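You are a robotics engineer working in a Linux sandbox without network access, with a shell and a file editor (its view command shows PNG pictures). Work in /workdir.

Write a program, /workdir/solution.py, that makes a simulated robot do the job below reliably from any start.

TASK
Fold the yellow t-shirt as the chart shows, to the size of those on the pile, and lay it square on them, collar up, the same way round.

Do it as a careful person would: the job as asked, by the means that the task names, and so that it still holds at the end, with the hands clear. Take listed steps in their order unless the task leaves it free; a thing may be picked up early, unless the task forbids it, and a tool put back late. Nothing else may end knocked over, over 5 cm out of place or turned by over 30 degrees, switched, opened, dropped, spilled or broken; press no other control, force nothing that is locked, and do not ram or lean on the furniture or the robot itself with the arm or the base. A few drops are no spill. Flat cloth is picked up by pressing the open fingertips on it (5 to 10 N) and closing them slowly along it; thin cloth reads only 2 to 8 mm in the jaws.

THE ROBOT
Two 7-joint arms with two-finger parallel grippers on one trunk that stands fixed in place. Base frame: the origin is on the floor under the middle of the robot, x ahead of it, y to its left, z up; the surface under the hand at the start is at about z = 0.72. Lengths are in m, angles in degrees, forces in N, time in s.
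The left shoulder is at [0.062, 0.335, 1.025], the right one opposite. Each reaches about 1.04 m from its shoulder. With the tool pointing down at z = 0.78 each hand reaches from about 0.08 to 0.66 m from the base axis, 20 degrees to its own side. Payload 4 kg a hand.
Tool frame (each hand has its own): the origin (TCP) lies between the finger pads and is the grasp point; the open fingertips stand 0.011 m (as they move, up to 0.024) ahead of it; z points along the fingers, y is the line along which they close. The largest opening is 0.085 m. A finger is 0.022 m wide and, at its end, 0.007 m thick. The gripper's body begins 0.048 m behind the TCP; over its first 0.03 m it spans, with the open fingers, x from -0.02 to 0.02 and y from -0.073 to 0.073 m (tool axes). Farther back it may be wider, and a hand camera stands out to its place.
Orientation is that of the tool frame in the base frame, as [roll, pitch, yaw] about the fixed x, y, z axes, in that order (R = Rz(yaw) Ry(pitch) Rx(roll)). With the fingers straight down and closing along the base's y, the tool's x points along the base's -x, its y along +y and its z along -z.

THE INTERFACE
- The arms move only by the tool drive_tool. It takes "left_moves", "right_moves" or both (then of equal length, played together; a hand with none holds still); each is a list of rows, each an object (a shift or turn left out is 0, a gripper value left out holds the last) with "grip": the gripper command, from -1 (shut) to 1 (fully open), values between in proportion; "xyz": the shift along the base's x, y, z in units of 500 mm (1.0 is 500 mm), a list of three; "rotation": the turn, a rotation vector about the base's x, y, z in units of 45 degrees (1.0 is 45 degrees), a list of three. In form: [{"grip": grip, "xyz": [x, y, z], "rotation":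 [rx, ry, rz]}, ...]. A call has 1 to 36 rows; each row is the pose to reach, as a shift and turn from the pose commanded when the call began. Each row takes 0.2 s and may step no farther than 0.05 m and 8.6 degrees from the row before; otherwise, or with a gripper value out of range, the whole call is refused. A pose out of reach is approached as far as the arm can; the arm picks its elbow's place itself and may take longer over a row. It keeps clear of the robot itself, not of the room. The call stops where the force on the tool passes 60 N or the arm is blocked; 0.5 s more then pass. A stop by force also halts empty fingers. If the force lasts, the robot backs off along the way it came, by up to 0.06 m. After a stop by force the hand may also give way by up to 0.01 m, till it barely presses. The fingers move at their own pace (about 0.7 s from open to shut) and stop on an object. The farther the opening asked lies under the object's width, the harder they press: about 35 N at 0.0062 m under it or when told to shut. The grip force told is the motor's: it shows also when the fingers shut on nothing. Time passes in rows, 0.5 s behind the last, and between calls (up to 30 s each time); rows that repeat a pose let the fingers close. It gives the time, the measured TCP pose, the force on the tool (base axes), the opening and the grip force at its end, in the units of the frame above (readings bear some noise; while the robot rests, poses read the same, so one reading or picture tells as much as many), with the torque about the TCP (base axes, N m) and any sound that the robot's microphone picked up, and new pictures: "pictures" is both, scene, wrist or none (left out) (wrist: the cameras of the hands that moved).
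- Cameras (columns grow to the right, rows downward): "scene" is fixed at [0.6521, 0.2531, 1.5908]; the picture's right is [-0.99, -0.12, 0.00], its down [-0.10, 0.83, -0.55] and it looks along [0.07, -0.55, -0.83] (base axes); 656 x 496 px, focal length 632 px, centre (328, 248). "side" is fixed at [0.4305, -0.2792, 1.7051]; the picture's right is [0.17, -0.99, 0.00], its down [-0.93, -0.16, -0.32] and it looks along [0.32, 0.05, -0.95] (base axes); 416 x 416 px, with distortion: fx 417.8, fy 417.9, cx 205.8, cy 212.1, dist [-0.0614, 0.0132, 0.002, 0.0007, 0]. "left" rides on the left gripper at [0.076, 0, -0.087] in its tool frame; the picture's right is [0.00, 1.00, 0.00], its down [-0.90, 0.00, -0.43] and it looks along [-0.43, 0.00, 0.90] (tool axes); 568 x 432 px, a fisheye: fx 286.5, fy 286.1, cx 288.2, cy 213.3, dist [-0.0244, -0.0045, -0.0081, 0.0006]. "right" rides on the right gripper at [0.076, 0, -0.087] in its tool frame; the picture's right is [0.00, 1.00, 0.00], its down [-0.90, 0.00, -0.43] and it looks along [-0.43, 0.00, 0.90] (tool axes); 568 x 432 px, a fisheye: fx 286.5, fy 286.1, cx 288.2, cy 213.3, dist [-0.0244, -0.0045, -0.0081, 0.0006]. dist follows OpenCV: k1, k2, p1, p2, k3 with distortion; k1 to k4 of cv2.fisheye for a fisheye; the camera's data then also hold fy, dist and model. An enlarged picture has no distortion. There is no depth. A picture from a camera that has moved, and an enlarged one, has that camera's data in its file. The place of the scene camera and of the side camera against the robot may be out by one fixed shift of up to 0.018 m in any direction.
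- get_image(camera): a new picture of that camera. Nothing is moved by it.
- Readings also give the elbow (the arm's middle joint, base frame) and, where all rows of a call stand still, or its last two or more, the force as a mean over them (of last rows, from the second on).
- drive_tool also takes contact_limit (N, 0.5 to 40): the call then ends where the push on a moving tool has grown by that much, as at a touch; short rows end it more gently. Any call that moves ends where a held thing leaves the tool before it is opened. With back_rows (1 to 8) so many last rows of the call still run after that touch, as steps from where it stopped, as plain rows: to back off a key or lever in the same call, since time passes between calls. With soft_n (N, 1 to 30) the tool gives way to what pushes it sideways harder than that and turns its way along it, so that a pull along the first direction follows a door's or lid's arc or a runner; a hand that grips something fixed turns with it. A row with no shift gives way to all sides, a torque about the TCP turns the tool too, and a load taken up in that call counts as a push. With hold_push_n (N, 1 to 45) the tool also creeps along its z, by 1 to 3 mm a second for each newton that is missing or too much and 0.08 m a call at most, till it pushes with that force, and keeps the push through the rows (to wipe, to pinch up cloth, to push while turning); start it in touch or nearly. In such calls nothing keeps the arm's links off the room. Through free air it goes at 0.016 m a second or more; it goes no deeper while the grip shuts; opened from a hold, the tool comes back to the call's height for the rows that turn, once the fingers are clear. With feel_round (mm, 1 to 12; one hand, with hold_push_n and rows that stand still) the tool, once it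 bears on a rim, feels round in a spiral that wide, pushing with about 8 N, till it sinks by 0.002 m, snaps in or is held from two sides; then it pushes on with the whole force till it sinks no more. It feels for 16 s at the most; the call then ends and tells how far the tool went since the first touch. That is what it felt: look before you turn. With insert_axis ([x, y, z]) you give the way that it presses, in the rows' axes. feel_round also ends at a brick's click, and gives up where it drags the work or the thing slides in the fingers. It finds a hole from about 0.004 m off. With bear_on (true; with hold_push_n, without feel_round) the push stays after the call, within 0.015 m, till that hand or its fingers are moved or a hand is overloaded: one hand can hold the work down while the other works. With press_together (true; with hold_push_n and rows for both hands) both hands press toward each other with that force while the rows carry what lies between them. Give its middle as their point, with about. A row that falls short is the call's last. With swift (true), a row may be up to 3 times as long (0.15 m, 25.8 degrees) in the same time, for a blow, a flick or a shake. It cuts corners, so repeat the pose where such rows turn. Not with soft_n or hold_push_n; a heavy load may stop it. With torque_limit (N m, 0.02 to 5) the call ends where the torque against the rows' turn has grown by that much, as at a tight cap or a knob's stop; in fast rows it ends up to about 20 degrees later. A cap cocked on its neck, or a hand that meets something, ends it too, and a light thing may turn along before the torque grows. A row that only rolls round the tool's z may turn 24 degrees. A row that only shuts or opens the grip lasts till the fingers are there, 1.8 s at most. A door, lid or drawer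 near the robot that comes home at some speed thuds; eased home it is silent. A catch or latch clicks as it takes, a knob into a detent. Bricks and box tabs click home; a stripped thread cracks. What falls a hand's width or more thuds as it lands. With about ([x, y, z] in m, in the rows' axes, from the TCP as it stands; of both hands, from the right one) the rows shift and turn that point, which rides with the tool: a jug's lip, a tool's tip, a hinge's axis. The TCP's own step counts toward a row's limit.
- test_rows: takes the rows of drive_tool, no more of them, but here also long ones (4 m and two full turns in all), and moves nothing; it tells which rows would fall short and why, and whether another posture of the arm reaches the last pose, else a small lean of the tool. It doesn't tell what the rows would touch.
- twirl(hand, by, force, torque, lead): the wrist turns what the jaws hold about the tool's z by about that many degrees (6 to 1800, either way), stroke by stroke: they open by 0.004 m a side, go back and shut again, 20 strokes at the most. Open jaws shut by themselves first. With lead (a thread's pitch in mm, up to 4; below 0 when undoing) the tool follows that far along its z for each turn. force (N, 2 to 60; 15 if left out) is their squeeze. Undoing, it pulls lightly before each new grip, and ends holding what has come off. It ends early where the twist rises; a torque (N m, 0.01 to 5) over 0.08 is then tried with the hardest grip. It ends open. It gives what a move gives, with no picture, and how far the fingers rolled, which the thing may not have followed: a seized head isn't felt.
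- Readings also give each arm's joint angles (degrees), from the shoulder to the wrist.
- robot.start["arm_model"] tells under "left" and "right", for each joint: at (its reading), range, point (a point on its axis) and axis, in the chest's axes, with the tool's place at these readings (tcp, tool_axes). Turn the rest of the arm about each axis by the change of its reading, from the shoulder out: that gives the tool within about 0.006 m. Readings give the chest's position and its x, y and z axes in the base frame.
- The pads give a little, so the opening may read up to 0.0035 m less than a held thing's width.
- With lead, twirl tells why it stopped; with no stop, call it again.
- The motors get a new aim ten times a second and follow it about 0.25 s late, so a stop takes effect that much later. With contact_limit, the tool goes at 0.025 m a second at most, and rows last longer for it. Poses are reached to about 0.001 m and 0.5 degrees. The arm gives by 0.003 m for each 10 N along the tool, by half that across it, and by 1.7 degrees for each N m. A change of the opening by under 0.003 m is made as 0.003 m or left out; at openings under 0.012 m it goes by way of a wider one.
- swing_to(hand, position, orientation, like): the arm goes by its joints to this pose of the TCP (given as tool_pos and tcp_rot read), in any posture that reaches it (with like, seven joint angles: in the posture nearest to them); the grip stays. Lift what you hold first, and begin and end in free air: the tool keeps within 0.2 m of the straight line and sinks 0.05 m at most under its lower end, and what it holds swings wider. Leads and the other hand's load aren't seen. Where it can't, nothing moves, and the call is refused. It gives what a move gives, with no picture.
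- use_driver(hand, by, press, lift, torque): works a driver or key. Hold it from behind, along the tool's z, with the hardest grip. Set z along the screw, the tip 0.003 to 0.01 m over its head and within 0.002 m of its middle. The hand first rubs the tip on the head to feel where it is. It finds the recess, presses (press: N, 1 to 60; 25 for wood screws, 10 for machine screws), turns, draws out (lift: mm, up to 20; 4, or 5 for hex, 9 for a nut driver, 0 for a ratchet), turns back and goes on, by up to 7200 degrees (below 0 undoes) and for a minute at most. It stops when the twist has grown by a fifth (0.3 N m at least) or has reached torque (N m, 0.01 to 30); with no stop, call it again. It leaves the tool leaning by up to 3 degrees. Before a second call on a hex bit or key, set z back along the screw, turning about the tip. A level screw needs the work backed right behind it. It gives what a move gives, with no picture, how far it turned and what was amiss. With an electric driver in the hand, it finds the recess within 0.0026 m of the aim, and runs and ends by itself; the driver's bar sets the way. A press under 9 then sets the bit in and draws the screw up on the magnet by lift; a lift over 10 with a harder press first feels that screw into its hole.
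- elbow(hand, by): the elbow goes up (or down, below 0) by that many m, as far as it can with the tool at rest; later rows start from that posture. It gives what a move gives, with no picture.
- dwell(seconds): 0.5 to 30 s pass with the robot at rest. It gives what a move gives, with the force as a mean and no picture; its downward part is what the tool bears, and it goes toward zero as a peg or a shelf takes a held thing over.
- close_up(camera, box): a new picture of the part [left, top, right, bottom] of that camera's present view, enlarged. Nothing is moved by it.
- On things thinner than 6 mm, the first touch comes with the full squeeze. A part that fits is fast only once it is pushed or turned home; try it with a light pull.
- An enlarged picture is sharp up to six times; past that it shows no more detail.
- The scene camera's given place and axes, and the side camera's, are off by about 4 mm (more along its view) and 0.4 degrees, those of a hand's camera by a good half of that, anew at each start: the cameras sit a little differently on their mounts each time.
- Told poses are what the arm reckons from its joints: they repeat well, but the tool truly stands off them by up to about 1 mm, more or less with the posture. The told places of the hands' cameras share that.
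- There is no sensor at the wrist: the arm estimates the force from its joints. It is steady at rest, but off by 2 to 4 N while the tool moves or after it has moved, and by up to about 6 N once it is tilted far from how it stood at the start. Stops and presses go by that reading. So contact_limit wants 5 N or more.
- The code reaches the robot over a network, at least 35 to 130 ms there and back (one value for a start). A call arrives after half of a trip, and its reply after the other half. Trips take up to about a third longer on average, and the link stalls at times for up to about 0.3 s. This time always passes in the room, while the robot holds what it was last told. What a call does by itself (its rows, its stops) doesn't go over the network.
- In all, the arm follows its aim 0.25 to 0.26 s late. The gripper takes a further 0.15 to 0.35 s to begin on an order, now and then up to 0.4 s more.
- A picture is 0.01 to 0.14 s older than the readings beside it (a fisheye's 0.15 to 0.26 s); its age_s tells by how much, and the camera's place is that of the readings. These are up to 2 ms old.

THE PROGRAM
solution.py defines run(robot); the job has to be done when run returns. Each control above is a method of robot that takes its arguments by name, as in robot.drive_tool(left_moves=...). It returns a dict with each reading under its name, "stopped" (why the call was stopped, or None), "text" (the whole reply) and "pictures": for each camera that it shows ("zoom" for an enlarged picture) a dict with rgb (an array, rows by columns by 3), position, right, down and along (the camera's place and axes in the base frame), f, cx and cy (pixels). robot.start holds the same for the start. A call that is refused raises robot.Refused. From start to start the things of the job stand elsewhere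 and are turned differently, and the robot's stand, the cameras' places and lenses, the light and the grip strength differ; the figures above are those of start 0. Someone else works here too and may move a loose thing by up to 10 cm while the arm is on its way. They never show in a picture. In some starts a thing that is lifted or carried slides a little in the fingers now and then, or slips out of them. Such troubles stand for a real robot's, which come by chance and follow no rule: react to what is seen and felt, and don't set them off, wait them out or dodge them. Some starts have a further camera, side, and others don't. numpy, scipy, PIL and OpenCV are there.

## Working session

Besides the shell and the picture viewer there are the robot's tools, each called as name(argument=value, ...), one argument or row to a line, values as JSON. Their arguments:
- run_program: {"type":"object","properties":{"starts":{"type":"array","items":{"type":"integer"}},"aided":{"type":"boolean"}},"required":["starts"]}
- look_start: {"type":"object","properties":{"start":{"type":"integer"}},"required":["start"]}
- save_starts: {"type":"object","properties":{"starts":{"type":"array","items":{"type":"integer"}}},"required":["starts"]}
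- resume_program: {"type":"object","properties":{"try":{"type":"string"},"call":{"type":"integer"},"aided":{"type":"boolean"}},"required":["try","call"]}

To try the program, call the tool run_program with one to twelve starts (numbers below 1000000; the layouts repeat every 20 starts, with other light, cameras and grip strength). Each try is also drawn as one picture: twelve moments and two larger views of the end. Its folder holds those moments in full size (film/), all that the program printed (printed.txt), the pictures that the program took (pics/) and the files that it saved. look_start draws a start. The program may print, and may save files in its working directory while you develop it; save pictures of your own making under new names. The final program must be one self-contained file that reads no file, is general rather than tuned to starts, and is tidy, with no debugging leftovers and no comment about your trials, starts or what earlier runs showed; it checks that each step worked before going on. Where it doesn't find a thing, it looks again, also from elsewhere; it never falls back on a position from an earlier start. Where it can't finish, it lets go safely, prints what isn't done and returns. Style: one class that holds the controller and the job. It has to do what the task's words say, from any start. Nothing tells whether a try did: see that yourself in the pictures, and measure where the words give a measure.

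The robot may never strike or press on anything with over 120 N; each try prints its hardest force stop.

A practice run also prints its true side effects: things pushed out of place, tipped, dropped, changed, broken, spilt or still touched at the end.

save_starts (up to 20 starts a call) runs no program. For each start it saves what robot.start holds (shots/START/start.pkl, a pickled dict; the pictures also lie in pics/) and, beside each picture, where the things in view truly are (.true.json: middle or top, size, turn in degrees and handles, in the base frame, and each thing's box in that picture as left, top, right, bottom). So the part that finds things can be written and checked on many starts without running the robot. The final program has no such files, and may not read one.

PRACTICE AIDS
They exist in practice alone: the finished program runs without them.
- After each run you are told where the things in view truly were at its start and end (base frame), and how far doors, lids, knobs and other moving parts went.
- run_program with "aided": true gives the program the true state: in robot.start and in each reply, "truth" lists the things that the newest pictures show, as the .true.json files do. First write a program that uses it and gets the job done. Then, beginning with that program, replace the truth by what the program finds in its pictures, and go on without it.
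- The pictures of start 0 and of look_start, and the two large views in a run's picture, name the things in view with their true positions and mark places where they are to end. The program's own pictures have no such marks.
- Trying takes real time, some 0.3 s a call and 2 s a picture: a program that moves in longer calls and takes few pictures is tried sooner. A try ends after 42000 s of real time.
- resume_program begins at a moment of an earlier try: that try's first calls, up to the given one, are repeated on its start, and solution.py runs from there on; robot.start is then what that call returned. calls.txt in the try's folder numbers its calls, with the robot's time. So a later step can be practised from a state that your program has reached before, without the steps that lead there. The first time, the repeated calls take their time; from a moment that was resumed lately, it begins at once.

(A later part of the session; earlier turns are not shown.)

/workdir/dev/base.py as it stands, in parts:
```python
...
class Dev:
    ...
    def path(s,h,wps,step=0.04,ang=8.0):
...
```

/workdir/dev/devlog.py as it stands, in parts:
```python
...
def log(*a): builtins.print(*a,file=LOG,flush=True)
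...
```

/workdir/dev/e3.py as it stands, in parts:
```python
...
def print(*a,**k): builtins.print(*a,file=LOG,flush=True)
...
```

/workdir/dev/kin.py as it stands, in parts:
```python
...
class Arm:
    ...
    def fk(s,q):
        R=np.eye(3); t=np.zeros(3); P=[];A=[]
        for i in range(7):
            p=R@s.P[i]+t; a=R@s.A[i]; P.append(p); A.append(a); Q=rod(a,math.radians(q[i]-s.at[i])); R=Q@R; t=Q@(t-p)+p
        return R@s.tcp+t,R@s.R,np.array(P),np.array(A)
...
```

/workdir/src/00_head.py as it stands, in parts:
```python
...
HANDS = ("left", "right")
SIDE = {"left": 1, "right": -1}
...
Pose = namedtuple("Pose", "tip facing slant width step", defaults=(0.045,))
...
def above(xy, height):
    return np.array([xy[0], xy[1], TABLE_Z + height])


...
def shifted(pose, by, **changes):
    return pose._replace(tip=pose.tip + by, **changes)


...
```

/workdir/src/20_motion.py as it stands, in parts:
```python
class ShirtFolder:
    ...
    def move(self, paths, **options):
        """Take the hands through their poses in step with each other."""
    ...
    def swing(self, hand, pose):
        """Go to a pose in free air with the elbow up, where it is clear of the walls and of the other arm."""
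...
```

```bash
cd /workdir; cat dev/e7.py dev/devlog.py dev/dry.py dev/stub.py dev/seq2.py
```

```text
# layout: F pinch toe-in, inset, draw, hang toe-in, last toe-in, splay | swing | yaw force,width | transfer bite, beyond
VAR={7:(45,0.018,0.004,90,90,0, 30, 6,0.085, 0.03,0.02), 0:(45,0.018,0.004,90,130,40, 0, 10,0.085, 0.04,0.0),
     10:(45,0.018,0.004,45,45,0, 30, 6,0.06, 0.03,0.0), 19:(45,0.014,0.008,90,90,0, 0, 4,0.085, 0.04,0.02),
     18:(45,0.018,0.004,90,130,40, 30, 8,0.085, 0.03,0.02), 11:(45,0.022,0.004,90,90,0, 30, 6,0.085, 0.025,0.0),
     1:(45,0.018,0.004,90,110,20, 0, 6,0.085, 0.03,0.02), 12:(45,0.014,0.004,20,20,0, 20, 12,0.07, 0.035,0.01)}
def truth(d,tag):
    T=[t for t in d.truth if 'lies_open' in t]
    if T:
        T=T[0]; log('TRUTH',tag,'open',T['lies_open'],'top',T['top_z'],'own',[r3(local(d.lane,p[:2])) for p in T['own_corners']],'neck',r3(local(d.lane,T['neck'][:2])) if 'neck' in T else None)
NOTES=[]
def dump(d): pickle.dump((d.lane,d.pile,NOTES),open('notes.pkl','wb'))
def picture(self,hand):
    o=self.robot.get_image(camera=hand); self.truth=o.get('truth',[]); self.cam=hand; return o['pictures'][hand]
ShirtFolder.picture=picture
def hanging(self):
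    self.robot.get_image(camera='scene')
ShirtFolder.hanging=hanging
_pinch=ShirtFolder.pinch
def pinch(self,grips,*a,**k):
    if NOTES: NOTES[-1]['spots']+=[g[1].tip[:2] for g in grips.values()]; dump(self)
    log('GRIPS',*['%s f%.0f s%s'%(h[0],g[0].facing,r0(g[0].slant)) for h,g in grips.items()])
    return _pinch(self,grips,*a,**k)
ShirtFolder.pinch=pinch
def see(d,tag,middle=None,height=0.54,thick=0.004):
    view,m=d.see_shirt(place(d.lane,0.21) if middle is None else middle,height,thick); truth(d,tag)
    d.robot.close_up(camera=d.cam,box=[149,0,429,280]); NOTES.append(dict(tag=tag,spots=[])); dump(d)
    return view,m
def spread(d,toe,inset,draw,hang,last,splay):
    L=d.lane; view,m=see(d,'heap',d.shirt_at,0.45,0.01); st='H'; cycles=0
    while cycles<5:
        cycles+=1; pts=cells_of(view,m); P=local(L,pts)
        try:
            if st=='H':
                a,b=widest_pair(pts); h=angle_of(a-b)
                d.take_corners([corner_toward(pts,h),corner_toward(pts,h+180)],0.018); d.lay_down(d.hold_up(0.2),0.05); nxt='N'
            elif st in('N','S'):
                if st=='N':
                    q=pts[P[:,0]<P[:,0].min()+0.20]; C=[corner_toward(q,L[2]+85),corner_toward(pts,L[2]-130)]
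                else:
                    q=pts[P[:,0]>P[:,0].max()-0.20]; C=[corner_toward(q,L[2]+70),corner_toward(q,L[2]-70)]
                d.take_corners(C,0.010,draw=0.016); half=d.hold_up(0.24); log('HALF %.3f'%half); d.lay_down(half,0.02); nxt='F'
            else:
                q=pts[P[:,0]>P[:,0].max()-0.17]; C=[corner_toward(q,L[2]+k*45) for k in(1,-1)]
                d.take_corners(C,inset,toe,draw); half=d.hold_up(0.17,hang); log('HALF %.3f'%half); d.lay_down(half,0.025,hang,last,splay); nxt='S'
        except Setback as e:
            log('SETBACK',e); d.let_go(); nxt=st
        view,m=see(d,st)
        if m.sum()*view.res**2<0.05: nxt='H'
        if st=='F' and nxt=='S':
            fr,o=fit_shirt(view,m,L[2]); rms=np.sqrt(np.mean(o**2)); log('FIT',r3(local(L,fr[:2])),fr[2]-L[2],'rms %.4f'%rms)
            if rms<0.011 or cycles>=5: return view,m,fr
        st=nxt
    raise Setback('not spread')
def edges(view,m,fr):
    P=local(fr,cells_of(view,m)); log('EDGES',[r0([1000*outermost(P,s,k) for s in np.arange(0.02,0.43,0.04)]) for k in(1,-1)])
def twice(d,f,*a):
    try: f(*a); return True
    except Setback as x: log('SETBACK',x); d.let_go(); return False
def trial(robot):
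    V=VAR.get(start_no()%20,VAR[7]); swing_,force,yw,bite,beyond=V[6:]
    d=ShirtFolder(robot); o=d.survey(); log('PILE',r3(d.pile),'EDGE',r3(d.edge),'LANE',r3(d.lane),r3(o[4]),'SHIRT',r3(d.shirt_at))
    view,m,fr=spread(d,*V[:6])
    twice(d,d.pull_sleeves,fr,cells_of(view,m)); view,m=see(d,'pull'); fr,o=fit_shirt(view,m,fr[2]); edges(view,m,fr)
    first=-1
    for side in(first,-first):
        for k in range(2):
            ok=twice(d,d.fold_side,fr,cells_of(view,m),side,0.012 if side==first else 0.02,swing_)
            view,m=see(d,'side%+d'%side,thick=0.007)
            if side==first: fr,o=fit_shirt(view,m,fr[2],(-first,)); log('FIT',r3(local(d.lane,fr[:2])),fr[2]-d.lane[2],'rms %.4f'%np.sqrt(np.mean(o**2)))
            edges(view,m,fr)
            if ok: break
    for k in range(2):
        f,l,w=fit_box(cells_of(view,m),fr[2]); log('STRIP',r3(local(d.lane,f[:2])),f[2]-d.lane[2],l,w)
        ok=twice(d,d.fold_hem,f,cells_of(view,m)); view,m=see(d,'hem',thick=0.012)
        if ok: break
    f,l,w=fit_box(cells_of(view,m),f[2]); log('PACKET',r3(local(d.lane,f[:2])),f[2]-d.lane[2],l,w)
    g=d.turning_place(); log('GOAL',r3(g)); d.turn_round(f,g,force,yw); view,m=see(d,'yaw',g[:2],0.45,0.012)
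    f,l,w=fit_box(cells_of(view,m),g[2]); log('PACKET',r3(f),l,w)
    p,fit=find_pile(d.see_pile(),d.pile[:2],0.25,0.002); log('PILE',r3(p),fit); d.pile=p
    d.turn_onto_pile(f,l,w,bite,beyond); d.see_pile(); truth(d,'end'); robot.close_up(camera=d.cam,box=[174,40,404,270]); NOTES.append(dict(tag='end',spots=[])); dump(d)
def run(robot):
    try: trial(robot)
    except Exception:
        import traceback; log(traceback.format_exc()); print('EXC')


# ---------------- dev ----------------
import builtins,time,os,re,pickle
LOG=open('log.txt','w')
def log(*a): builtins.print(*a,file=LOG,flush=True)
def start_no(): return int(re.search(r'start(\d+)',os.getcwd()).group(1))
def r3(a): return '('+','.join(('%.3f'%x).replace('0.','.',1) if abs(x)<1 else '%.3f'%x for x in np.ravel(a))+')'
def r0(a): return '('+','.join('%.0f'%x for x in np.ravel(a))+')'
_drive=ShirtFolder.drive
def drive(self,rows,**o):
    import inspect
    t0=time.time(); ok=_drive(self,rows,**o); r=self.reply
    who=[f.function for f in inspect.stack()[1:6] if f.function not in('move','<genexpr>','go','drive','go_pairs','<dictcomp>')][0]
    log('%s %dr %.0fs t=%.0f'%(who,len(next(iter(rows.values()))),time.time()-t0,r['clock']),*['%s%s F%s w%.1f J%s e%.2f'%(h[0].upper(),r3(self.measured(h,rows[h][-1].width).tip),r0(r[h+'_ft_force']),r[h+'_grip_width']*1000,r0(r[h+'_joint angles']),r[h+'_elbow'][1]) for h in rows])
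    if not ok: log('  !!',[r3(p[-1].tip) for p in rows.values()],r['stopped'],'|',' '.join(l for l in r['text'].split('\n') if not l.startswith(('left_','right_','chest','clock','truth')))[:500])
    return ok
ShirtFolder.drive=drive

_swing=ShirtFolder.swing
def swing(self,hand,pose):
    t0=time.time(); ok=_swing(self,hand,pose); r=self.reply
    log('swing %.0fs t=%.0f'%(time.time()-t0,r['clock']),hand,ok,r0(r[hand+'_joint angles']),r3(r[hand+'_elbow']),'' if ok else r['text'][-300:]); return ok
ShirtFolder.swing=swing
import sys,glob; sys.path.insert(0,'/workdir/dev')
from stub import *
def synth(n,g):
    SF=g['ShirtFolder']; old=SF.see_shirt; place=g['place']; B=g['BODY']; k=[0]
    def see(self,middle,height=0.54,thick=0.004):
        view,m=old(self,middle,height,thick); k[0]+=1
        def poly(pts,L=self.lane): return cv2.fillPoly(np.zeros(m.shape,'u1'),[np.round((place(L,*np.array(pts).T)-view.origin)/view.res).astype('i4')[:,::-1].copy()],1)>0
        sym=lambda H:np.vstack([H,np.array(H)[::-1]*[1,-1]])
        full=np.vstack([B[:3],[(0.25,0.22),(0.338,0.255)],B[3:]])
        if k[0]==1: return view,poly([(0.0,0.13),(-0.08,0.04),(0.0,-0.13),(0.08,0.0)],np.append(self.shirt_at,15))
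        if k[0]==2: return view,poly([(0.02,0.14),(0.12,0.18),(0.36,0.05),(0.27,-0.16),(0.02,-0.13)])
        if k[0]==3: return view,poly(sym([(0.0,0.155),(0.34,0.155)]))
        if k[0]==4: return view,poly(sym(np.vstack([B[:3],[(0.25,0.2),(0.33,0.215)],B[3:]])))
        if k[0]==5: return view,poly(sym(full))
        if k[0]==6: return view,poly(np.vstack([full,[(0.447,-0.045),(0.42,-0.09),(0,-0.082)]]))
        if k[0]==7: return view,poly(sym([(0.0,0.082),(0.447,0.09)]))
        if k[0]==8: return view,poly(sym([(0.118,0.085),(0.347,0.09)]))
        return view,poly(sym([(-0.114,0.085),(0.114,0.09)]),self.turning_place())
    SF.see_shirt=see
    g['find_pile0']=g['find_pile']
    def fp(p,c,half,res): return g['find_pile0'](p,c,half,res) if half>0.5 else (np.append(c,PH[0]),1)
    g['find_pile']=fp; o2=SF.see_pile
    def sp(self): PH[0]=self.pile[2]; return o2(self)
    SF.see_pile=sp
PH=[0]
for n in map(int,sys.argv[1:]):
    D=[d for r in('012','011','010','009') for d in glob.glob(f'/workdir/runs/{r}_start{n}')][0]
    P=sorted(f for f in glob.glob(D+'/pics/*.png') if '000_' not in f and 'zoom' not in f)
    os.makedirs(f'/tmp/x_start{n}',exist_ok=True); os.chdir(f'/tmp/x_start{n}'); g={}
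    exec(compile(open('/workdir/solution.py').read(),'solution.py','exec'),g); synth(n,g); r=Stub(n,P[:5]); g['run'](r)
    print(n,'t %.0f emin %.2f gap %.3f at %.0f'%(r.o['clock'],r.emin,r.gap,r.gap_at),r.notes[:2],len(r.notes),[l[:130] for l in open('log.txt') if 'Setback' in l or 'SETB' in l or 'Error' in l or 'LANE' in l][:4])
import sys,os,pickle,numpy as np,math,json,glob,cv2
sys.path.insert(0,'/workdir/dev')
from kin import *
def loadpic(f):
    j=json.load(open(f.replace('.png','.json'))); j['rgb']=cv2.imread(f)[:,:,::-1].copy()
    for k in('position','right','down','along'): j[k]=np.array(j[k])
    return j
class Stub:
    """kinematics by min-norm IK; pictures replayed from a list"""
    class Refused(Exception): pass
    def __init__(s,n,pics):
        s.start=pickle.load(open(f'/workdir/shots/{n%20}/start.pkl','rb')); s.o=dict(s.start); s.pics=list(pics); s.arm={h:Arm(h) for h in('left','right')}
        s.q={h:np.array(s.o[h+'_joint angles']) for h in s.arm}; s.cmd={h:(np.array(s.o[h+'_tool_pos']),Rot.from_euler('xyz',s.o[h+'_tcp_rot'],degrees=True)) for h in s.arm}
        s.emin=9; s.gap=9; s.notes=[]; s.lim=0; s.shut={h:0 for h in s.arm}
    def read(s,h):
        p,R=s.cmd[h]; s.o[h+'_tool_pos']=p.round(4).tolist(); s.o[h+'_tcp_rot']=R.as_euler('xyz',degrees=True).round(2).tolist()
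        s.o[h+'_joint angles']=s.q[h].round(1).tolist(); s.o[h+'_elbow']=s.arm[h].fk(s.q[h])[2][3].tolist()
    def watch(s):
        C={}
        for h in s.arm:
            x,X,P,_=s.arm[h].fk(s.q[h]); t=np.linspace(0,1,8)[:,None]; z=X[:,2]
            pts=[P[1]+(P[3]-P[1])*t,P[3]+(P[5]-P[3])*t,P[5]+(x-z*0.06-P[5])*t,x+z*0.02-z*0.08*t,[x+X@[0.076,0,-0.087]]]
            C[h]=(np.vstack(pts),np.r_[[0.047]*24,np.linspace(0.012,0.045,8),0.025])
            if h=='right': s.emin=min(s.emin,P[3][1],P[5][1])
        g=(np.linalg.norm(C['left'][0][:,None]-C['right'][0],axis=2)-C['left'][1][:,None]-C['right'][1]).min()
        if g<s.gap: s.gap=g; s.gap_at=s.o['clock']
    def drive_tool(s,**a):
        hs=[h for h in s.arm if h+'_moves' in a]; n=len(a[hs[0]+'_moves']); base=dict(s.cmd); assert 1<=n<=36
        for i in range(n):
            for h in hs:
                r=a[h+'_moves'][i]; q=base[h][0]+np.array(r['xyz'])*0.5; Q=Rot.from_rotvec(np.array(r['rotation'])*math.pi/4)*base[h][1]; lp,lr=s.cmd[h]
                k=3 if a.get('swift') else 1
                assert np.linalg.norm(q-lp)<=0.05*k and np.degrees((lr.inv()*Q).magnitude())<=8.6*k,(np.linalg.norm(q-lp),np.degrees((lr.inv()*Q).magnitude())); assert -1<=r['grip']<=1
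                s.q[h]=s.arm[h].line(s.q[h],q,Q.as_matrix(),n=1,it=12); s.cmd[h]=(q,Q); x=s.arm[h].fk(s.q[h])[0]
                if np.linalg.norm(x-q)>0.004: s.notes.append('short %s t=%.0f %s'%(h,s.o['clock'],s.q[h].round()))
                s.o[h+'_grip_width']=max(0.004,(r['grip']+1)*0.0425)
            s.o['clock']+=0.2; s.watch()
        for h in hs: s.read(h)
        s.o['clock']+=0.6; s.o['stopped']=None; return dict(s.o)
    def swing_to(s,hand,position,orientation,like):
        R=Rot.from_euler('xyz',orientation,degrees=True); s.q[hand]=s.arm[hand].line(np.array(like,float),np.array(position),R.as_matrix()); s.cmd[hand]=(np.array(position),R); s.read(hand); s.o['clock']+=3; return dict(s.o)
    def get_image(s,camera):
        f=s.pics.pop(0) if len(s.pics)>1 else s.pics[0]; return dict(pictures={camera:loadpic(f)},truth=[])
    def close_up(s,**k): return dict(pictures={'zoom':loadpic(s.pics[0])},truth=[])
def play(n,pics,fn='run'):
    os.makedirs(f'/tmp/x_start{n}',exist_ok=True); os.chdir(f'/tmp/x_start{n}'); g={}
    exec(compile(open('/workdir/solution.py').read(),'solution.py','exec'),g); r=Stub(n,pics); g[fn](r)
    print(n,'t %.0f emin %.2f gap %.3f at %.0f'%(r.o['clock'],r.emin,r.gap,r.gap_at),r.notes[:2],len(r.notes)); return r
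import sys; sys.path.insert(0,'/workdir/dev')
from lib import *
from seq import laneview
def sheet(D,first=0,last=99,cols=4,res=0.0014,out='/tmp/a.png',s0=-0.12,s1=0.5,half=0.29):
    L,pile,notes=pickle.load(open(D+'/notes.pkl','rb'))[:3]
    Z=sorted(glob.glob(D+'/pics/*zoom.png')); ims=[]
    for i,f in enumerate(Z):
        if i<first or i>last or i>=len(notes): continue
        n=notes[i]; fr=n.get('frame',L)
        if n['tag'] in('end',) and 'frame' not in n: fr=np.append(place(pile,-0.2),pile[2])
        im,px=laneview(load(f),fr,res,s0,s1,half); im=np.clip(im*(150/np.percentile(im[...,0],80)),0,255).astype('u1')
        for q in n['spots']: cv2.circle(im,px(q),4,(0,0,255),1)
        cv2.putText(im,f"{D[-9:]} {i} {n['tag']}",(3,14),0,0.5,(0,0,0),1); ims.append(im)
    while len(ims)%cols: ims.append(ims[0]*0)
    im=np.vstack([np.hstack(ims[i:i+cols]) for i in range(0,len(ims),cols)])
    if out: cv2.imwrite(out,im)
    return im
if __name__=='__main__':
    a=sys.argv; sheet('/workdir/runs/'+a[1],*map(int,a[2:5]))
```

```bash
cd /workdir; cat dev/kin.py | head -70; cat dev/mk.sh; grep -rh "meet the other" runs/*/log.txt | head -5 | cut -c1-700
```

```text
import pickle,numpy as np,math
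from scipy.spatial.transform import Rotation as Rot
M=pickle.load(open('/workdir/shots/7/start.pkl','rb'))['arm_model']; CH=np.array([0,0,1.0248])
def rod(a,t):
    K=np.array([[0,-a[2],a[1]],[a[2],0,-a[0]],[-a[1],a[0],0]]); return np.eye(3)+math.sin(t)*K+(1-math.cos(t))*K@K
class Arm:
    def __init__(s,h):
        m=M[h]; s.at=np.array(m['at']); s.P=np.array(m['point'])+CH; s.A=np.array(m['axis']); s.A/=np.linalg.norm(s.A,axis=1)[:,None]
        s.tcp=np.array(m['tcp'])+CH; s.R=Rot.from_matrix(np.array(m['tool_axes']).T).as_matrix(); s.rng=np.array(m['range'])
    def fk(s,q):
        R=np.eye(3); t=np.zeros(3); P=[];A=[]
        for i in range(7):
            p=R@s.P[i]+t; a=R@s.A[i]; P.append(p); A.append(a); Q=rod(a,math.radians(q[i]-s.at[i])); R=Q@R; t=Q@(t-p)+p
        return R@s.tcp+t,R@s.R,np.array(P),np.array(A)
    def step(s,q,p,R,W=np.ones(7),it=6):
        q=np.array(q,float)
        for _ in range(it):
            x,X,P,A=s.fk(q); e=np.r_[p-x,Rot.from_matrix(R@X.T).as_rotvec()*0.3]
            if np.linalg.norm(e)<2e-4: break
            J=np.vstack([np.cross(A,x-P).T,A.T*0.3])*W
            q=np.clip(q+np.degrees(W*(J.T@np.linalg.solve(J@J.T+1e-4*np.eye(6),e))),s.rng[:,0],s.rng[:,1])
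        return q
    def line(s,q,p,R,n=12,**k):
        x,X,_,_=s.fk(q); rv=Rot.from_matrix(R@X.T).as_rotvec()
        for i in range(1,n+1): q=s.step(q,x+(p-x)*i/n,Rot.from_rotvec(rv*i/n).as_matrix()@X,**k)
        return q
#!/bin/bash
cd /workdir; cat src/[0-8]*.py dev/devlog.py "$@" > solution.py
  !! ['(.487,.740,.780)', '(.353,.370,.781)'] None | right hand out of reach, approached as far as the arm can: row 29 (row 29: the arm would meet the other arm; short by 0.009 m and 0.0 degrees) left joints allow a turn about the tool's z of: [110.0, -80.0] right joints allow a turn about the tool's z of: [0.0, -270.0]
  !! ['(.487,.740,.780)', '(.353,.370,.781)'] None | right hand out of reach, approached as far as the arm can: row 29 (row 29: the arm would meet the other arm; short by 0.009 m and 0.0 degrees) left joints allow a turn about the tool's z of: [110.0, -60.0] right joints allow a turn about the tool's z of: [0.0, -270.0]
```

```bash
cd /workdir; time python3 dev/dry.py 19 0 1 7 11 12 18 2>&1 | cut -c1-500; cat /tmp/x_start19/log.txt | cut -c1-220
```

```text
19 t 168 emin -0.60 gap -0.008 at 97 [] 0 ['PILE (.622,-.155,4.008) EDGE (.484,.289,.108) LANE (.505,.220,.000) (.061,.092,.139,.026,.025) SHIRT (.658,.213)\n']
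0 t 171 emin -0.66 gap -0.044 at 108 ['short right t=133 [ 23.  79. -14.   2.  15. 104.  78.]', 'short right t=134 [ 24.  82. -10.   2.  12. 116.  87.]'] 13 ['PILE (.694,-.446,-13.760) EDGE (.481,-.279,.318) LANE (.520,.000,.000) (.117,.157,.179,.045,.128) SHIRT (.666,-.118)\n']
EXC
1 t 115 emin -0.64 gap 0.019 at 100 [] 0 ['PILE (.397,-.536,-28.152) EDGE (.431,-.241,-44.594) LANE (.575,-.310,16.000) (.058,.074,.021,.021,.088) SHIRT (.614,-.240)\n', 'SETBACK the left hand does not reach [ 0.91 -0.26]\n', 'ValueError: zero-size array to reduction operation minimum which has no identity\n']
7 t 168 emin -0.59 gap -0.072 at 92 ['short left t=132 [ 25.  86. -16.   2.  19. 116.  85.]', 'short left t=133 [ 22.  81. -14.   2.  15. 114.  92.]'] 9 ['PILE (.645,-.344,3.564) EDGE (.479,-.030,.596) LANE (.525,.035,4.000) (.088,.128,.150,.042,.073) SHIRT (.659,.035)\n']
EXC
11 t 90 emin -0.31 gap 0.125 at 60 [] 0 ['PILE (.719,-.113,19.164) EDGE (.481,.212,.329) LANE (.505,.265,.000) (.041,.070,.110,.028,.029) SHIRT (.664,.232)\n', 'SETBACK the left hand has no room to pinch the cloth\n', 'ValueError: zero-size array to reduction operation minimum which has no identity\n']
EXC
12 t 85 emin -0.32 gap 0.145 at 16 [] 0 ['PILE (.723,-.128,-7.330) EDGE (.530,.160,-.272) LANE (.565,.225,-4.000) (.026,.056,.104,.029,.032) SHIRT (.728,.228)\n', 'SETBACK the right hand has no room to pinch the cloth\n', 'ValueError: zero-size array to reduction operation minimum which has no identity\n']
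EXC
18 t 90 emin -0.31 gap 0.135 at 60 [] 0 ['PILE (.740,-.097,14.513) EDGE (.481,.235,.326) LANE (.500,.280,.000) (.039,.067,.100,.024,.024) SHIRT (.617,.310)\n', 'SETBACK the left hand has no room to pinch the cloth\n', 'ValueError: zero-size array to reduction operation minimum which has no identity\n']
swing 0s t=3 left True (-2,4,-0,97,-0,54,0) (.086,.336,1.445) 
swing 0s t=6 right True (25,4,-0,97,-0,54,0) (.086,-.323,1.445) 
survey 3r 0s t=7 L(.656,.350,1.097) F(0,0,0) w85.0 J(-2,10,-0,101,-0,23,0) e0.34 R(.596,-.069,1.097) F(0,0,0) w85.0 J(26,10,-0,101,-0,23,0) e-0.30
PILE (.622,-.155,4.008) EDGE (.484,.289,.108) LANE (.505,.220,.000) (.061,.092,.139,.026,.025) SHIRT (.658,.213)
look_from 6r 0s t=9 L(.508,.213,1.050) F(0,0,0) w85.0 J(17,6,-3,101,10,51,-25) e0.32 R(.592,-.237,1.040) F(0,0,0) w85.0 J(14,24,6,75,-3,70,2) e-0.29
GRIPS l f-5 s(10,-1) r f35 s(11,8)
approach 13r 0s t=12 L(.627,.321,.752) F(0,0,0) w40.0 J(-1,46,-3,93,2,31,3) e0.34 R(.688,.104,.753) F(0,0,0) w40.0 J(34,68,-0,43,-0,56,1) e-0.11
pinch 9r 0s t=15 L(.627,.321,.722) F(0,0,0) w4.0 J(-1,49,-2,93,2,28,3) e0.34 R(.688,.104,.723) F(0,0,0) w4.0 J(34,70,-0,44,-0,53,1) e-0.11
hold_up 14r 0s t=18 L(.755,.325,1.210) F(0,0,0) w4.0 J(-22,25,-23,59,-10,56,27) e0.40 R(.755,.115,1.211) F(0,0,0) w4.0 J(41,38,11,41,5,50,-17) e-0.16
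hold_up 3r 0s t=19 L(.755,.420,1.208) F(0,0,0) w4.0 J(-32,30,-25,53,-14,62,37) e0.44 R(.755,.020,1.208) F(0,0,0) w4.0 J(32,34,7,42,1,59,-8) e-0.21
lay_down 30r 0s t=26 L(.510,.412,.782) F(0,0,0) w28.0 J(-43,40,-26,112,-10,24,52) e0.52 R(.510,.028,.779) F(0,0,0) w28.0 J(53,42,14,99,-1,24,-23) e-0.11
look_from 10r 0s t=28 L(.542,.220,1.140) F(0,0,0) w85.0 J(-0,10,-21,82,12,68,-22) e0.34 R(.591,-.230,1.040) F(0,0,0) w85.0 J(20,24,14,76,-7,71,6) e-0.28
GRIPS l f-38 s(8,-6) r f2 s(10,0)
approach 12r 0s t=31 L(.627,.393,.752) F(0,0,0) w40.0 J(-23,50,-21,88,14,38,37) e0.46 R(.533,.093,.752) F(0,0,0) w40.0 J(53,55,14,74,-7,45,-38) e-0.06
pinch 9r 0s t=34 L(.624,.390,.722) F(0,0,0) w4.0 J(-22,53,-20,89,15,34,36) e0.46 R(.532,.097,.722) F(0,0,0) w4.0 J(53,57,14,74,-8,43,-38) e-0.05
hold_up 15r 0s t=37 L(.755,.366,1.210) F(0,0,0) w4.0 J(-31,28,-33,57,-5,58,28) e0.44 R(.755,.074,1.211) F(0,0,0) w4.0 J(39,36,14,43,-0,53,-12) e-0.18
hold_up 3r 0s t=39 L(.755,.460,1.208) F(0,0,0) w4.0 J(-39,34,-34,49,-7,65,37) e0.48 R(.755,-.020,1.208) F(0,0,0) w4.0 J(30,31,10,48,-4,56,-2) e-0.23
HALF 0.232
lay_down 31r 0s t=45 L(.480,.452,.781) F(0,0,0) w28.0 J(-52,40,-30,115,-0,24,49) e0.54 R(.480,-.012,.779) F(0,0,0) w28.0 J(57,40,20,106,-10,23,-14) e-0.11
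look_from 10r 0s t=48 L(.542,.220,1.140) F(0,0,0) w85.0 J(-9,11,-32,82,15,69,-24) e0.35 R(.591,-.230,1.040) F(0,0,0) w85.0 J(26,25,25,76,-12,71,10) e-0.26
GRIPS l f-45 s(20,-20) r f45 s(27,27)
approach 14r 0s t=51 L(.844,.373,.756) F(0,0,0) w40.0 J(-24,76,-41,39,18,55,53) e0.50 R(.844,.067,.757) F(0,0,0) w40.0 J(22,73,2,42,-29,33,43) e-0.18
pinch 10r 0s t=54 L(.836,.363,.726) F(0,0,0) w4.0 J(-24,77,-40,44,19,50,52) e0.50 R(.836,.077,.727) F(0,0,0) w4.0 J(23,74,1,44,-30,30,44) e-0.18
hold_up 14r 0s t=57 L(.755,.355,1.209) F(0,0,0) w4.0 J(-40,34,-61,57,20,59,84) e0.49 R(.755,.085,1.210) F(0,0,0) w4.0 J(42,37,19,41,-4,54,59) e-0.16
hold_up 1r 0s t=58 L(.755,.390,1.207) F(0,0,0) w4.0 J(-43,36,-62,55,19,60,87) e0.50 R(.755,.050,1.208) F(0,0,0) w4.0 J(39,36,18,42,-5,57,62) e-0.18
HALF 0.162
lay_down 31r 0s t=65 L(.485,.382,.783) F(0,0,0) w28.0 J(-56,47,-49,116,29,26,84) e0.59 R(.485,.058,.783) F(0,0,0) w28.0 J(66,44,26,100,-13,24,52) e-0.06
look_from 12r 0s t=68 L(.542,.220,1.140) F(0,0,0) w85.0 J(-14,12,-40,81,17,69,-26) e0.36 R(.591,-.230,1.040) F(0,0,0) w85.0 J(40,29,49,76,-25,75,19) e-0.20
swing 0s t=71 left True (18,8,2,82,6,68,-18) (.120,.316,1.441) 
swing 0s t=74 right True (11,24,0,75,-0,70,0) (.232,-.303,1.408) 
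FIT (.001,-.000) 0.03715063527070865 rms 0.0006
GRIPS l f0 s(16,0) r f0 s(32,0)
approach 14r 0s t=77 L(.833,.432,.754) F(0,0,0) w40.0 J(-8,69,3,41,-6,55,11) e0.39 R(.835,.008,.756) F(0,0,0) w40.0 J(33,71,13,42,7,40,-36) e-0.12
pinch 10r 0s t=80 L(.834,.416,.724) F(0,0,0) w4.0 J(-6,71,3,42,-6,52,10) e0.38 R(.836,.024,.726) F(0,0,0) w4.0 J(34,75,13,38,7,40,-38) e-0.11
pull_sleeves 2r 0s t=81 L(.828,.454,.735) F(0,0,0) w4.0 J(-10,70,2,42,-6,53,14) e0.40 R(.828,-.014,.738) F(0,0,0) w4.0 J(32,70,13,49,7,34,-36) e-0.12
pull_sleeves 6r 0s t=83 L(.828,.479,.771) F(0,0,0) w28.0 J(-12,68,2,38,-6,58,15) e0.42 R(.828,-.039,.774) F(0,0,0) w28.0 J(30,65,12,53,7,34,-33) e-0.14
look_from 14r 0s t=86 L(.542,.220,1.140) F(0,0,0) w85.0 J(19,8,2,82,6,68,-18) e0.32 R(.591,-.230,1.040) F(0,0,0) w85.0 J(10,24,-2,75,1,70,-0) e-0.31
EDGES ['(154,154,154,154,154,154,226,242,254,176,92)', '(154,154,154,154,154,154,226,242,254,176,90)']
GRIPS l f0 s(14,0) r f0 s(28,0)
approach 12r 0s t=89 L(.523,.068,.753) F(0,0,0) w40.0 J(36,43,3,103,14,24,-47) e0.17 R(.837,-.032,.756) F(0,0,0) w40.0 J(28,70,8,41,6,43,-31) e-0.15
pinch 10r 0s t=92 L(.524,.084,.723) F(0,0,0) w4.0 J(35,45,4,105,15,18,-46) e0.16 R(.839,-.016,.726) F(0,0,0) w4.0 J(29,74,9,38,6,43,-32) e-0.14
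carry_over 11r 0s t=95 L(.525,.179,.732) F(0,0,0) w4.0 J(18,42,-3,109,15,20,-34) e0.25 R(.842,.267,.744) F(0,0,0) w4.0 J(45,86,22,37,-3,-4,-54) e-0.03
carry_over 6r 0s t=96 L(.525,.213,.772) F(0,0,0) w28.0 J(12,37,-6,110,15,24,-30) e0.28 R(.843,.312,.791) F(0,0,0) w28.0 J(46,87,23,25,-5,5,-54) e-0.03
look_from 17r 0s t=100 L(.542,.220,1.140) F(0,0,0) w85.0 J(8,9,-11,82,9,68,-20) e0.33 R(.591,-.230,1.040) F(0,0,0) w85.0 J(4,25,-10,75,5,71,-4) e-0.32
FIT (.001,.000) -0.07068387634564778 rms 0.0019
EDGES ['(154,154,154,154,154,154,226,242,254,176,92)', '(82,84,84,84,86,86,88,88,88,90,90)']
GRIPS r f8 s(55,8) l f-0 s(18,-0)
approach 18r 0s t=105 R(.520,.372,.760) F(0,0,0) w40.0 J(80,81,22,39,43,49,-98) e0.08 L(.837,.472,.754) F(0,0,0) w40.0 J(-14,70,-8,40,4,53,11) e0.43
pinch 10r 0s t=107 R(.524,.356,.730) F(0,0,0) w4.0 J(81,82,23,44,44,45,-103) e0.08 L(.838,.456,.724) F(0,0,0) w4.0 J(-13,71,-7,42,4,50,9) e0.42
carry_over 11r 0s t=110 R(.525,.261,.739) F(0,0,0) w4.0 J(82,72,25,66,47,37,-106) e0.07 L(.842,.173,.744) F(0,0,0) w4.0 J(13,70,-1,42,7,49,-17) e0.25
carry_over 6r 0s t=112 R(.525,.227,.781) F(0,0,0) w28.0 J(81,64,23,73,47,38,-101) e0.04 L(.843,.128,.784) F(0,0,0) w28.0 J(17,67,0,40,8,52,-20) e0.22
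look_from 13r 0s t=115 L(.542,.220,1.140) F(0,0,0) w85.0 J(16,8,-1,82,7,68,-18) e0.32 R(.591,-.230,1.040) F(0,0,0) w85.0 J(4,25,-11,75,5,71,-4) e-0.32
EDGES ['(82,84,84,84,86,86,86,88,88,88,90)', '(82,84,84,84,86,86,86,88,88,88,90)']
STRIP (.224,-.000) 0.42931612365435223 0.44997238167133885 0.17403608880610266
GRIPS l f90 s(5,-14) r f90 s(5,26)
approach 15r 0s t=119 L(.508,.272,.756) F(0,0,0) w45.0 J(-1,39,3,112,-35,29,-56) e0.34 R(.508,.164,.758) F(0,0,0) w45.0 J(23,57,-30,84,18,24,39) e-0.20
pinch 11r 0s t=121 L(.527,.272,.724) F(0,0,0) w4.0 J(-2,44,2,109,-36,27,-55) e0.34 R(.527,.164,.726) F(0,0,0) w4.0 J(22,61,-30,81,19,23,41) e-0.20
fold_hem 4r 0s t=123 L(.431,.272,.743) F(0,0,0) w4.0 J(-4,37,-0,123,-38,23,-52) e0.35 R(.431,.164,.745) F(0,0,0) w4.0 J(28,53,-28,93,17,20,33) e-0.18
carry_over 15r 0s t=126 L(.803,.274,.748) F(0,0,0) w4.0 J(1,69,12,42,-28,62,-77) e0.33 R(.805,.166,.753) F(0,0,0) w4.0 J(19,78,-33,41,21,28,59) e-0.20
carry_over 6r 0s t=128 L(.848,.275,.793) F(0,0,0) w28.0 J(1,67,11,41,-29,58,-76) e0.33 R(.850,.167,.801) F(0,0,0) w28.0 J(19,77,-32,38,22,23,59) e-0.20
look_from 13r 0s t=131 L(.542,.220,1.140) F(0,0,0) w85.0 J(19,8,2,82,6,68,-18) e0.32 R(.591,-.230,1.040) F(0,0,0) w85.0 J(5,25,-10,75,5,71,-3) e-0.32
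PACKET (.233,-.000) -0.5706838763456478 0.23188344876893138 0.1777899190550227
GOAL (.635,.120,175.000)
approach 16r 0s t=135 L(.738,.220,.778) F(0,0,0) w85.0 J(5,68,-14,40,14,74,83) e0.30 R(.591,-.230,1.040) F(0,0,0) w85.0 J(5,25,-10,75,5,71,-3) e-0.32
turn_round 2r 0s t=136 L(.738,.220,.724) F(0,0,0) w85.0 J(5,71,-14,42,14,68,82) e0.30
turn_round 22r 0s t=141 L(.635,.120,.724) F(0,0,0) w85.0 J(31,61,24,69,-26,55,-82) e0.14
turn_round 2r 0s t=142 L(.635,.120,.774) F(0,0,0) w85.0 J(32,57,25,68,-24,60,-84) e0.15
look_from 12r 0s t=145 L(.485,.120,1.050) F(0,0,0) w85.0 J(50,9,18,98,11,54,-38) e0.28 R(.600,-.330,1.040) F(0,0,0) w85.0 J(-4,25,-6,75,3,70,-2) e-0.35
PACKET (.634,.120,174.500) 0.22972738002459184 0.1766381173235303
look_from 6r 0s t=147 R(.540,-.180,1.059) F(0,0,0) w85.0 J(5,9,-14,98,4,48,-3) e-0.33 L(.597,.278,1.040) F(0,0,0) w85.0 J(19,25,21,76,-10,71,8) e0.28
PILE (.622,-.155,4.008) 1
GRIPS l f100 s(-4,-37) r f76 s(-0,43)
approach 18r 0s t=151 L(.742,.182,.763) F(0,0,0) w55.0 J(1,76,21,35,-58,86,-82) e0.33 R(.729,.042,.764) F(0,0,0) w55.0 J(1,79,-40,41,-4,56,71) e-0.33
pinch 11r 0s t=154 L(.719,.178,.728) F(0,0,0) w4.0 J(2,74,21,45,-58,80,-75) e0.32 R(.707,.048,.729) F(0,0,0) w4.0 J(-0,79,-40,49,-4,49,73) e-0.34
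turn_onto_pile 24r 0s t=159 L(.752,-.081,.993) F(0,0,0) w4.0 J(36,50,33,49,-51,60,-114) e0.14 R(.761,-.209,.994) F(0,0,0) w4.0 J(-21,50,-39,55,-2,61,85) e-0.45
turn_onto_pile 20r 0s t=164 L(.498,-.099,.817) F(0,0,0) w28.0 J(72,45,41,96,-47,32,-118) e0.05 R(.507,-.227,.819) F(0,0,0) w28.0 J(-50,54,-53,114,-4,23,103) e-0.59
look_from 16r 0s t=168 R(.540,-.180,1.059) F(0,0,0) w85.0 J(0,10,-20,98,6,48,-5) e-0.34 L(.598,.278,1.040) F(0,0,0) w85.0 J(20,25,24,76,-12,71,9) e0.27
real	0m24.911s
user	0m23.529s
sys	0m0.580s
```

```bash
cd /workdir; python3 - <<'E'
import sys; sys.path.insert(0,'dev')
from kin import *
print(Arm('left').rng); print(Arm('left').P.round(3))
E
cat > dev/e8.py <<'E'

def run(robot):
    d=ShirtFolder(robot)
    def P(x,y,f,s,h=0.14): return Pose(above((x,y),h),f,np.array(s,float),0.0,0.02)
    def home(l,r):
        d.move({h:[shifted(d.aim[h],np.array([0,SIDE[h]*0.08,0.05]))] for h in HANDS})
        d.swing('left',l); d.swing('right',r); d.move({'left':[l],'right':[r]})
    def test(name,l0,r0_,l1,r1):
        log('==',name); home(l0,r0_); d.move({'left':[l1],'right':[r1]}); log('J',d.reply['left_joint angles'],d.reply['right_joint angles'])
    test('thin',P(.6,.15,90,(0,0)),P(.6,-.15,90,(0,0)),P(.6,.02,90,(0,0)),P(.6,-.02,90,(0,0)))
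    test('thin lean',P(.6,.15,90,(0,-15)),P(.6,-.15,90,(0,15)),P(.6,.01,90,(0,-15)),P(.6,-.01,90,(0,15)))
    test('wide',P(.6,.15,0,(10,0)),P(.6,-.15,0,(10,0)),P(.6,.02,0,(10,0)),P(.6,-.02,0,(10,0)))
    test('wide lean',P(.6,.15,0,(10,-20)),P(.6,-.15,0,(10,20)),P(.6,.01,0,(10,-20)),P(.6,-.01,0,(10,20)))
    test('R far',P(.53,.25,0,(15,0)),P(.86,.1,0,(35,20)),P(.53,-.1,0,(15,0)),P(.86,.1,0,(35,20)))
    test('R far lean',P(.53,.25,0,(10,-35)),P(.86,.1,0,(35,20)),P(.53,-.15,0,(10,-35)),P(.86,.1,0,(35,20)))
    test('L far',P(.84,0,0,(32,0)),P(.52,-.2,45,(25,25)),P(.84,0,0,(32,0)),P(.52,.2,45,(25,25)))
    test('sing',P(.52,.33,0,(20,0)),P(.55,-.33,0,(10,0)),P(.52,.33,0,(65,0)),P(.55,-.33,0,(65,10)))
    d.move({'left':[P(.52,.2,0,(65,0))],'right':[P(.55,-.2,0,(65,10))]})
    d.move({'left':[P(.52,.2,0,(10,0))],'right':[P(.55,-.2,0,(10,0))]})
E
dev/mk.sh dev/e8.py; grep -B1 "meet the other" runs/*/log.txt | head -4 | cut -c1-300
```

```text
[[-175.  175.]
 [-126.  126.]
 [-175.  175.]
 [   2.  145.]
 [-175.  175.]
 [-117.  117.]
 [-175.  175.]]
[[0.06  0.33  0.896]
 [0.059 0.335 1.025]
 [0.164 0.355 1.206]
 [0.266 0.364 1.39 ]
 [0.427 0.245 1.33 ]
 [0.51  0.188 1.298]
 [0.51  0.188 1.13 ]]
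runs/011_start14/log.txt-lay_down 30r 266s t=67 L(.495,.739,.746) F(-0,-0,1) w28.3 J(-73,63,-28,71,-6,53,102) e0.69 R(.368,.363,.744) F(-0,-3,-0) w27.9 J(84,77,12,34,26,66,-92) e0.08
runs/011_start14/log.txt:  !! ['(.487,.740,.780)', '(.353,.370,.781)'] None | right hand out of reach, approached as far as the arm can: row 29 (row 29: the arm would meet the other arm; short by 0.009 m and 0.0 degrees) left joints allow a turn about the tool's z of: [110.0, -80.0] right joints all
--
runs/011_start14/log.txt-lay_down 30r 174s t=93 L(.494,.739,.744) F(-1,-1,0) w27.9 J(-73,64,-28,70,-6,54,102) e0.69 R(.369,.363,.743) F(-1,-2,-0) w28.3 J(84,76,15,35,23,65,-91) e0.08
```

run_program(
  starts=[7],
  aided=true,
)

```text
start 7: the program ran to its end; ended at 102 s after 42 calls; force stops 0; side effects: none; picture: runs/012_start7/film.png
truly, at the start (base frame, m): yellow t-shirt middle [0.659, 0.033, 0.746], its own corners (two of the hem, then the upper outer ends) [[0.675, 0.024, 0.721], [0.651, 0.086, 0.721], [0.635, 0.125, 0.725], [0.712, -0.05, 0.721]], the middle of its top edge [0.676, 0.147, 0.721], 24% lying open; folded yellow t-shirt middle [0.645, -0.344, 0.751], turned -88.0 degrees; folded yellow t-shirt middle [0.656, -0.351, 0.73], turned -90.0 degrees
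truly, at the end (base frame, m): yellow t-shirt middle [0.659, 0.033, 0.746], its own corners (two of the hem, then the upper outer ends) [[0.675, 0.024, 0.721], [0.651, 0.086, 0.721], [0.635, 0.125, 0.725], [0.712, -0.05, 0.721]], the middle of its top edge [0.676, 0.147, 0.721], 24% lying open; folded yellow t-shirt middle [0.645, -0.344, 0.751], turned -88.0 degrees; folded yellow t-shirt middle [0.656, -0.351, 0.73], turned -90.0 degrees
```

```bash
cd /workdir; grep -v "^swing\|^home" runs/012_start7/log.txt | cut -c1-420
```

```text
== thin
test 7r 8s t=23 L(.605,.071,.861) F(0,25,-1) w0.0 J(44,51,45,68,-39,74,-91) e0.10 R(.605,-.063,.858) F(-0,-25,-2) w0.0 J(5,55,-46,64,35,72,43) e-0.31
  !! ['(.600,.020,.860)', '(.600,-.020,.860)'] None | left hand out of reach, approached as far as the arm can: row 6 (row 6: the arm would meet the other arm; short by 0.017 m and 0.0 degrees) right hand out of reach, approached as far as the arm can: row 6 (row 6: the arm would meet the other arm; short by 0.009 m and 0.0 degrees) left joints allow a turn about the tool's z of: [20.0, -90.0] right joints allow a tu
J [44.0, 51.3, 44.6, 67.9, -38.7, 73.5, -91.3] [5.2, 54.7, -45.5, 64.5, 35.3, 72.1, 42.7]
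== thin lean
test 7r 7s t=30 L(.608,.031,.862) F(2,31,0) w0.0 J(42,51,47,73,-57,73,-79) e0.11 R(.608,-.029,.859) F(-1,-31,-2) w0.0 J(-4,57,-54,71,30,60,47) e-0.37
J [42.3, 51.2, 47.2, 73.4, -56.8, 73.2, -79.2] [-4.5, 56.7, -53.7, 70.8, 30.5, 59.5, 47.0]
== wide
test 7r 5s t=42 L(.600,.068,.860) F(1,0,1) w0.0 J(32,41,6,79,0,52,-28) e0.19 R(.601,-.068,.860) F(-1,1,-1) w0.0 J(30,41,4,79,3,52,-29) e-0.20
  !! ['(.600,.020,.860)', '(.600,-.020,.860)'] stopped in row 6 (left hand): the arm was blocked (arm near the other arm); the commanded pose is now the measured one | left hand out of reach, approached as far as the arm can: row 6 (row 6: the arm would meet the other arm; short by 0.01 m and 0.0 degrees) right hand out of reach, approached as far as the arm can: row 6 (row 6: the arm would meet the other arm; short 
J [31.9, 40.8, 6.5, 78.9, 0.3, 51.6, -27.7] [30.2, 40.8, 3.5, 78.6, 2.9, 51.8, -29.0]
== wide lean
test 7r 6s t=50 L(.606,.025,.859) F(1,23,1) w0.0 J(16,40,-8,86,-18,38,-8) e0.26 R(.606,-.025,.859) F(0,-22,-1) w0.0 J(15,40,-8,86,-18,38,-9) e-0.26
J [15.6, 39.9, -7.9, 86.4, -18.4, 37.9, -8.1] [15.3, 39.9, -8.5, 86.5, -17.7, 37.5, -8.7]
== R far
test 18r 9s t=61 L(.531,.002,.859) F(1,-0,-1) w0.0 J(39,36,-3,89,17,44,-52) e0.18 R(.860,.100,.860) F(0,2,-2) w0.0 J(29,67,6,37,-10,36,-23) e-0.15
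  !! ['(.530,-.100,.860)', '(.860,.100,.860)'] None | left hand out of reach, approached as far as the arm can: row 13 (row 13: the arm would meet the other arm; short by 0.006 m and 0.0 degrees) left joints allow a turn about the tool's z of: [260.0, -10.0] right joints allow a turn about the tool's z of: [0.0, -220.0] stops so far: 1
J [38.7, 36.4, -2.8, 89.1, 16.9, 44.2, -51.9] [29.3, 66.9, 5.7, 36.8, -9.7, 36.3, -23.2]
== R far lean
test 20r 11s t=74 L(.530,-.150,.860) F(2,-1,-1) w0.0 J(26,42,-14,91,-35,22,-5) e0.21 R(.859,.099,.859) F(-1,2,-3) w0.0 J(29,67,6,37,-10,36,-23) e-0.15
J [26.5, 42.1, -13.7, 91.2, -35.3, 22.5, -4.7] [29.2, 66.8, 5.5, 37.4, -9.5, 35.9, -23.1]
== L far
right_elbow: [0.3929, -0.2049, 1.25]
left joints allow a turn about the tool's z of: [260.0, -200.0]
right joints allow a turn about the tool's z of: [180.0, -220.0]
chest position: [0.0001, 0.0001, 1.0249]
chest axes: [[1.0, 0.0, 0.0], [0.0, 1.0, 0.0], [0.0, 0.0, 1.0]]
stops so far: 1
test 20r 10s t=88 L(.840,.000,.860) F(-0,-2,0) w0.0 J(35,65,22,38,-6,50,-27) e0.12 R(.519,.130,.860) F(-0,1,-2) w0.0 J(47,36,3,102,-14,7,14) e-0.15
  !! ['(.840,.000,.860)', '(.520,.200,.860)'] None | right hand out of reach, approached as far as the arm can: row 17 (row 17: the arm would meet the other arm; short by 0.01 m and 0.0 degrees) left joints allow a turn about the tool's z of: [220.0, 0.0] right joints allow a turn about the tool's z of: [0.0, -160.0] stops so far: 1
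J [34.8, 64.8, 22.3, 38.0, -6.1, 50.3, -27.3] [46.8, 36.0, 2.9, 101.9, -14.4, 7.2, 13.7]
== sing
test 7r 6s t=98 L(.521,.330,.860) F(0,-0,1) w0.0 J(6,23,8,145,7,-31,-6) e0.32 R(.549,-.330,.860) F(-1,1,-3) w0.0 J(-18,31,-12,144,12,-43,-2) e-0.40
  !! ['(.520,.330,.860)', '(.550,-.330,.860)'] None | left hand out of reach, approached as far as the arm can: row 5 (row 5: joint 4 at its end (1 is at the shoulder); short by 0.004 m and 9.0 degrees) left joints allow a turn about the tool's z of: [190.0, -270.0] right joints allow a turn about the tool's z of: [290.0, -210.0] stops so far: 1
J [5.7, 23.4, 7.9, 144.8, 6.7, -31.3, -6.5] [-18.1, 31.0, -12.1, 144.1, 11.8, -42.8, -1.9]
run 7r 3s t=100 L(.521,.328,.860) F(-0,-0,1) w0.0 J(-3,24,-3,145,-2,-32,3) e0.34 R(.550,-.319,.861) F(-0,3,-2) w0.0 J(-32,37,-34,145,-5,-46,18) e-0.47
  !! ['(.520,.200,.860)', '(.550,-.200,.860)'] None | left hand out of reach, approached as far as the arm can: row 1 (row 1: joint 4 at its end (1 is at the shoulder); short by 0.016 m and 3.0 degrees) right hand out of reach, approached as far as the arm can: row 1 (row 1: joint 4 at its end (1 is at the shoulder); short by 0.007 m and 1.0 degrees) left joints allow a turn about the tool's z of: [180.0, -270.0] rig
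run 7r 8s t=102 L(.520,.200,.860) F(1,-0,0) w0.0 J(40,29,31,106,-18,40,-0) e0.20 R(.550,-.199,.860) F(-0,2,-1) w0.0 J(40,33,35,101,-24,44,5) e-0.19
```

```bash
cd /workdir; python3 - <<'E'
import sys; sys.path.insert(0,'dev')
from kin import *
C=[('thin',[44.0, 51.3, 44.6, 67.9, -38.7, 73.5, -91.3],[5.2, 54.7, -45.5, 64.5, 35.3, 72.1, 42.7]),
('thinlean',[42.3, 51.2, 47.2, 73.4, -56.8, 73.2, -79.2],[-4.5, 56.7, -53.7, 70.8, 30.5, 59.5, 47.0]),
('wide',[31.9, 40.8, 6.5, 78.9, 0.3, 51.6, -27.7],[30.2, 40.8, 3.5, 78.6, 2.9, 51.8, -29.0]),
('widelean',[15.6, 39.9, -7.9, 86.4, -18.4, 37.9, -8.1],[15.3, 39.9, -8.5, 86.5, -17.7, 37.5, -8.7]),
('Rfar',[38.7, 36.4, -2.8, 89.1, 16.9, 44.2, -51.9],[29.3, 66.9, 5.7, 36.8, -9.7, 36.3, -23.2]),
('Rfarlean',[26.5, 42.1, -13.7, 91.2, -35.3, 22.5, -4.7],[29.2, 66.8, 5.5, 37.4, -9.5, 35.9, -23.1]),
('Lfar',[34.8, 64.8, 22.3, 38.0, -6.1, 50.3, -27.3],[46.8, 36.0, 2.9, 101.9, -14.4, 7.2, 13.7]),
('14',[-73,63,-28,71,-6,53,102],[84,77,12,34,26,66,-92])]
for n,l,r in C:
    S=[]
    for h,q in(('left',l),('right',r)):
        x,X,P,_=Arm(h).fk(np.array(q,float)); t=np.linspace(0,1,21)[:,None]
        S.append(np.vstack([P[1]+(P[3]-P[1])*t,P[3]+(P[5]-P[3])*t,P[5]+(x-X[:,2]*0.10-P[5])*t]))
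    D=np.linalg.norm(S[0][:,None]-S[1],axis=2); i,j=np.unravel_index(D.argmin(),D.shape); print(n,D.min().round(3),(i/21).round(2),(j/21).round(2),S[0][i].round(2),S[1][j].round(2))
E
```

```text
thin 0.148 2.95 2.95 [0.6  0.08 0.98] [ 0.6  -0.07  0.98]
thinlean 0.139 2.95 2.95 [0.61 0.07 0.98] [ 0.61 -0.07  0.98]
wide 0.138 2.95 2.95 [0.58 0.07 0.98] [ 0.58 -0.07  0.98]
widelean 0.142 2.95 2.95 [0.58 0.07 0.97] [ 0.58 -0.07  0.97]
Rfar 0.108 2.19 1.38 [0.45 0.   1.14] [ 0.51 -0.09  1.16]
Rfarlean 0.119 2.29 1.52 [0.49 0.   1.08] [ 0.55 -0.07  1.15]
Lfar 0.125 1.24 2.1 [0.45 0.09 1.19] [0.39 0.   1.11]
14 0.104 0.05 1.81 [0.06 0.35 1.03] [0.16 0.32 1.02]
```

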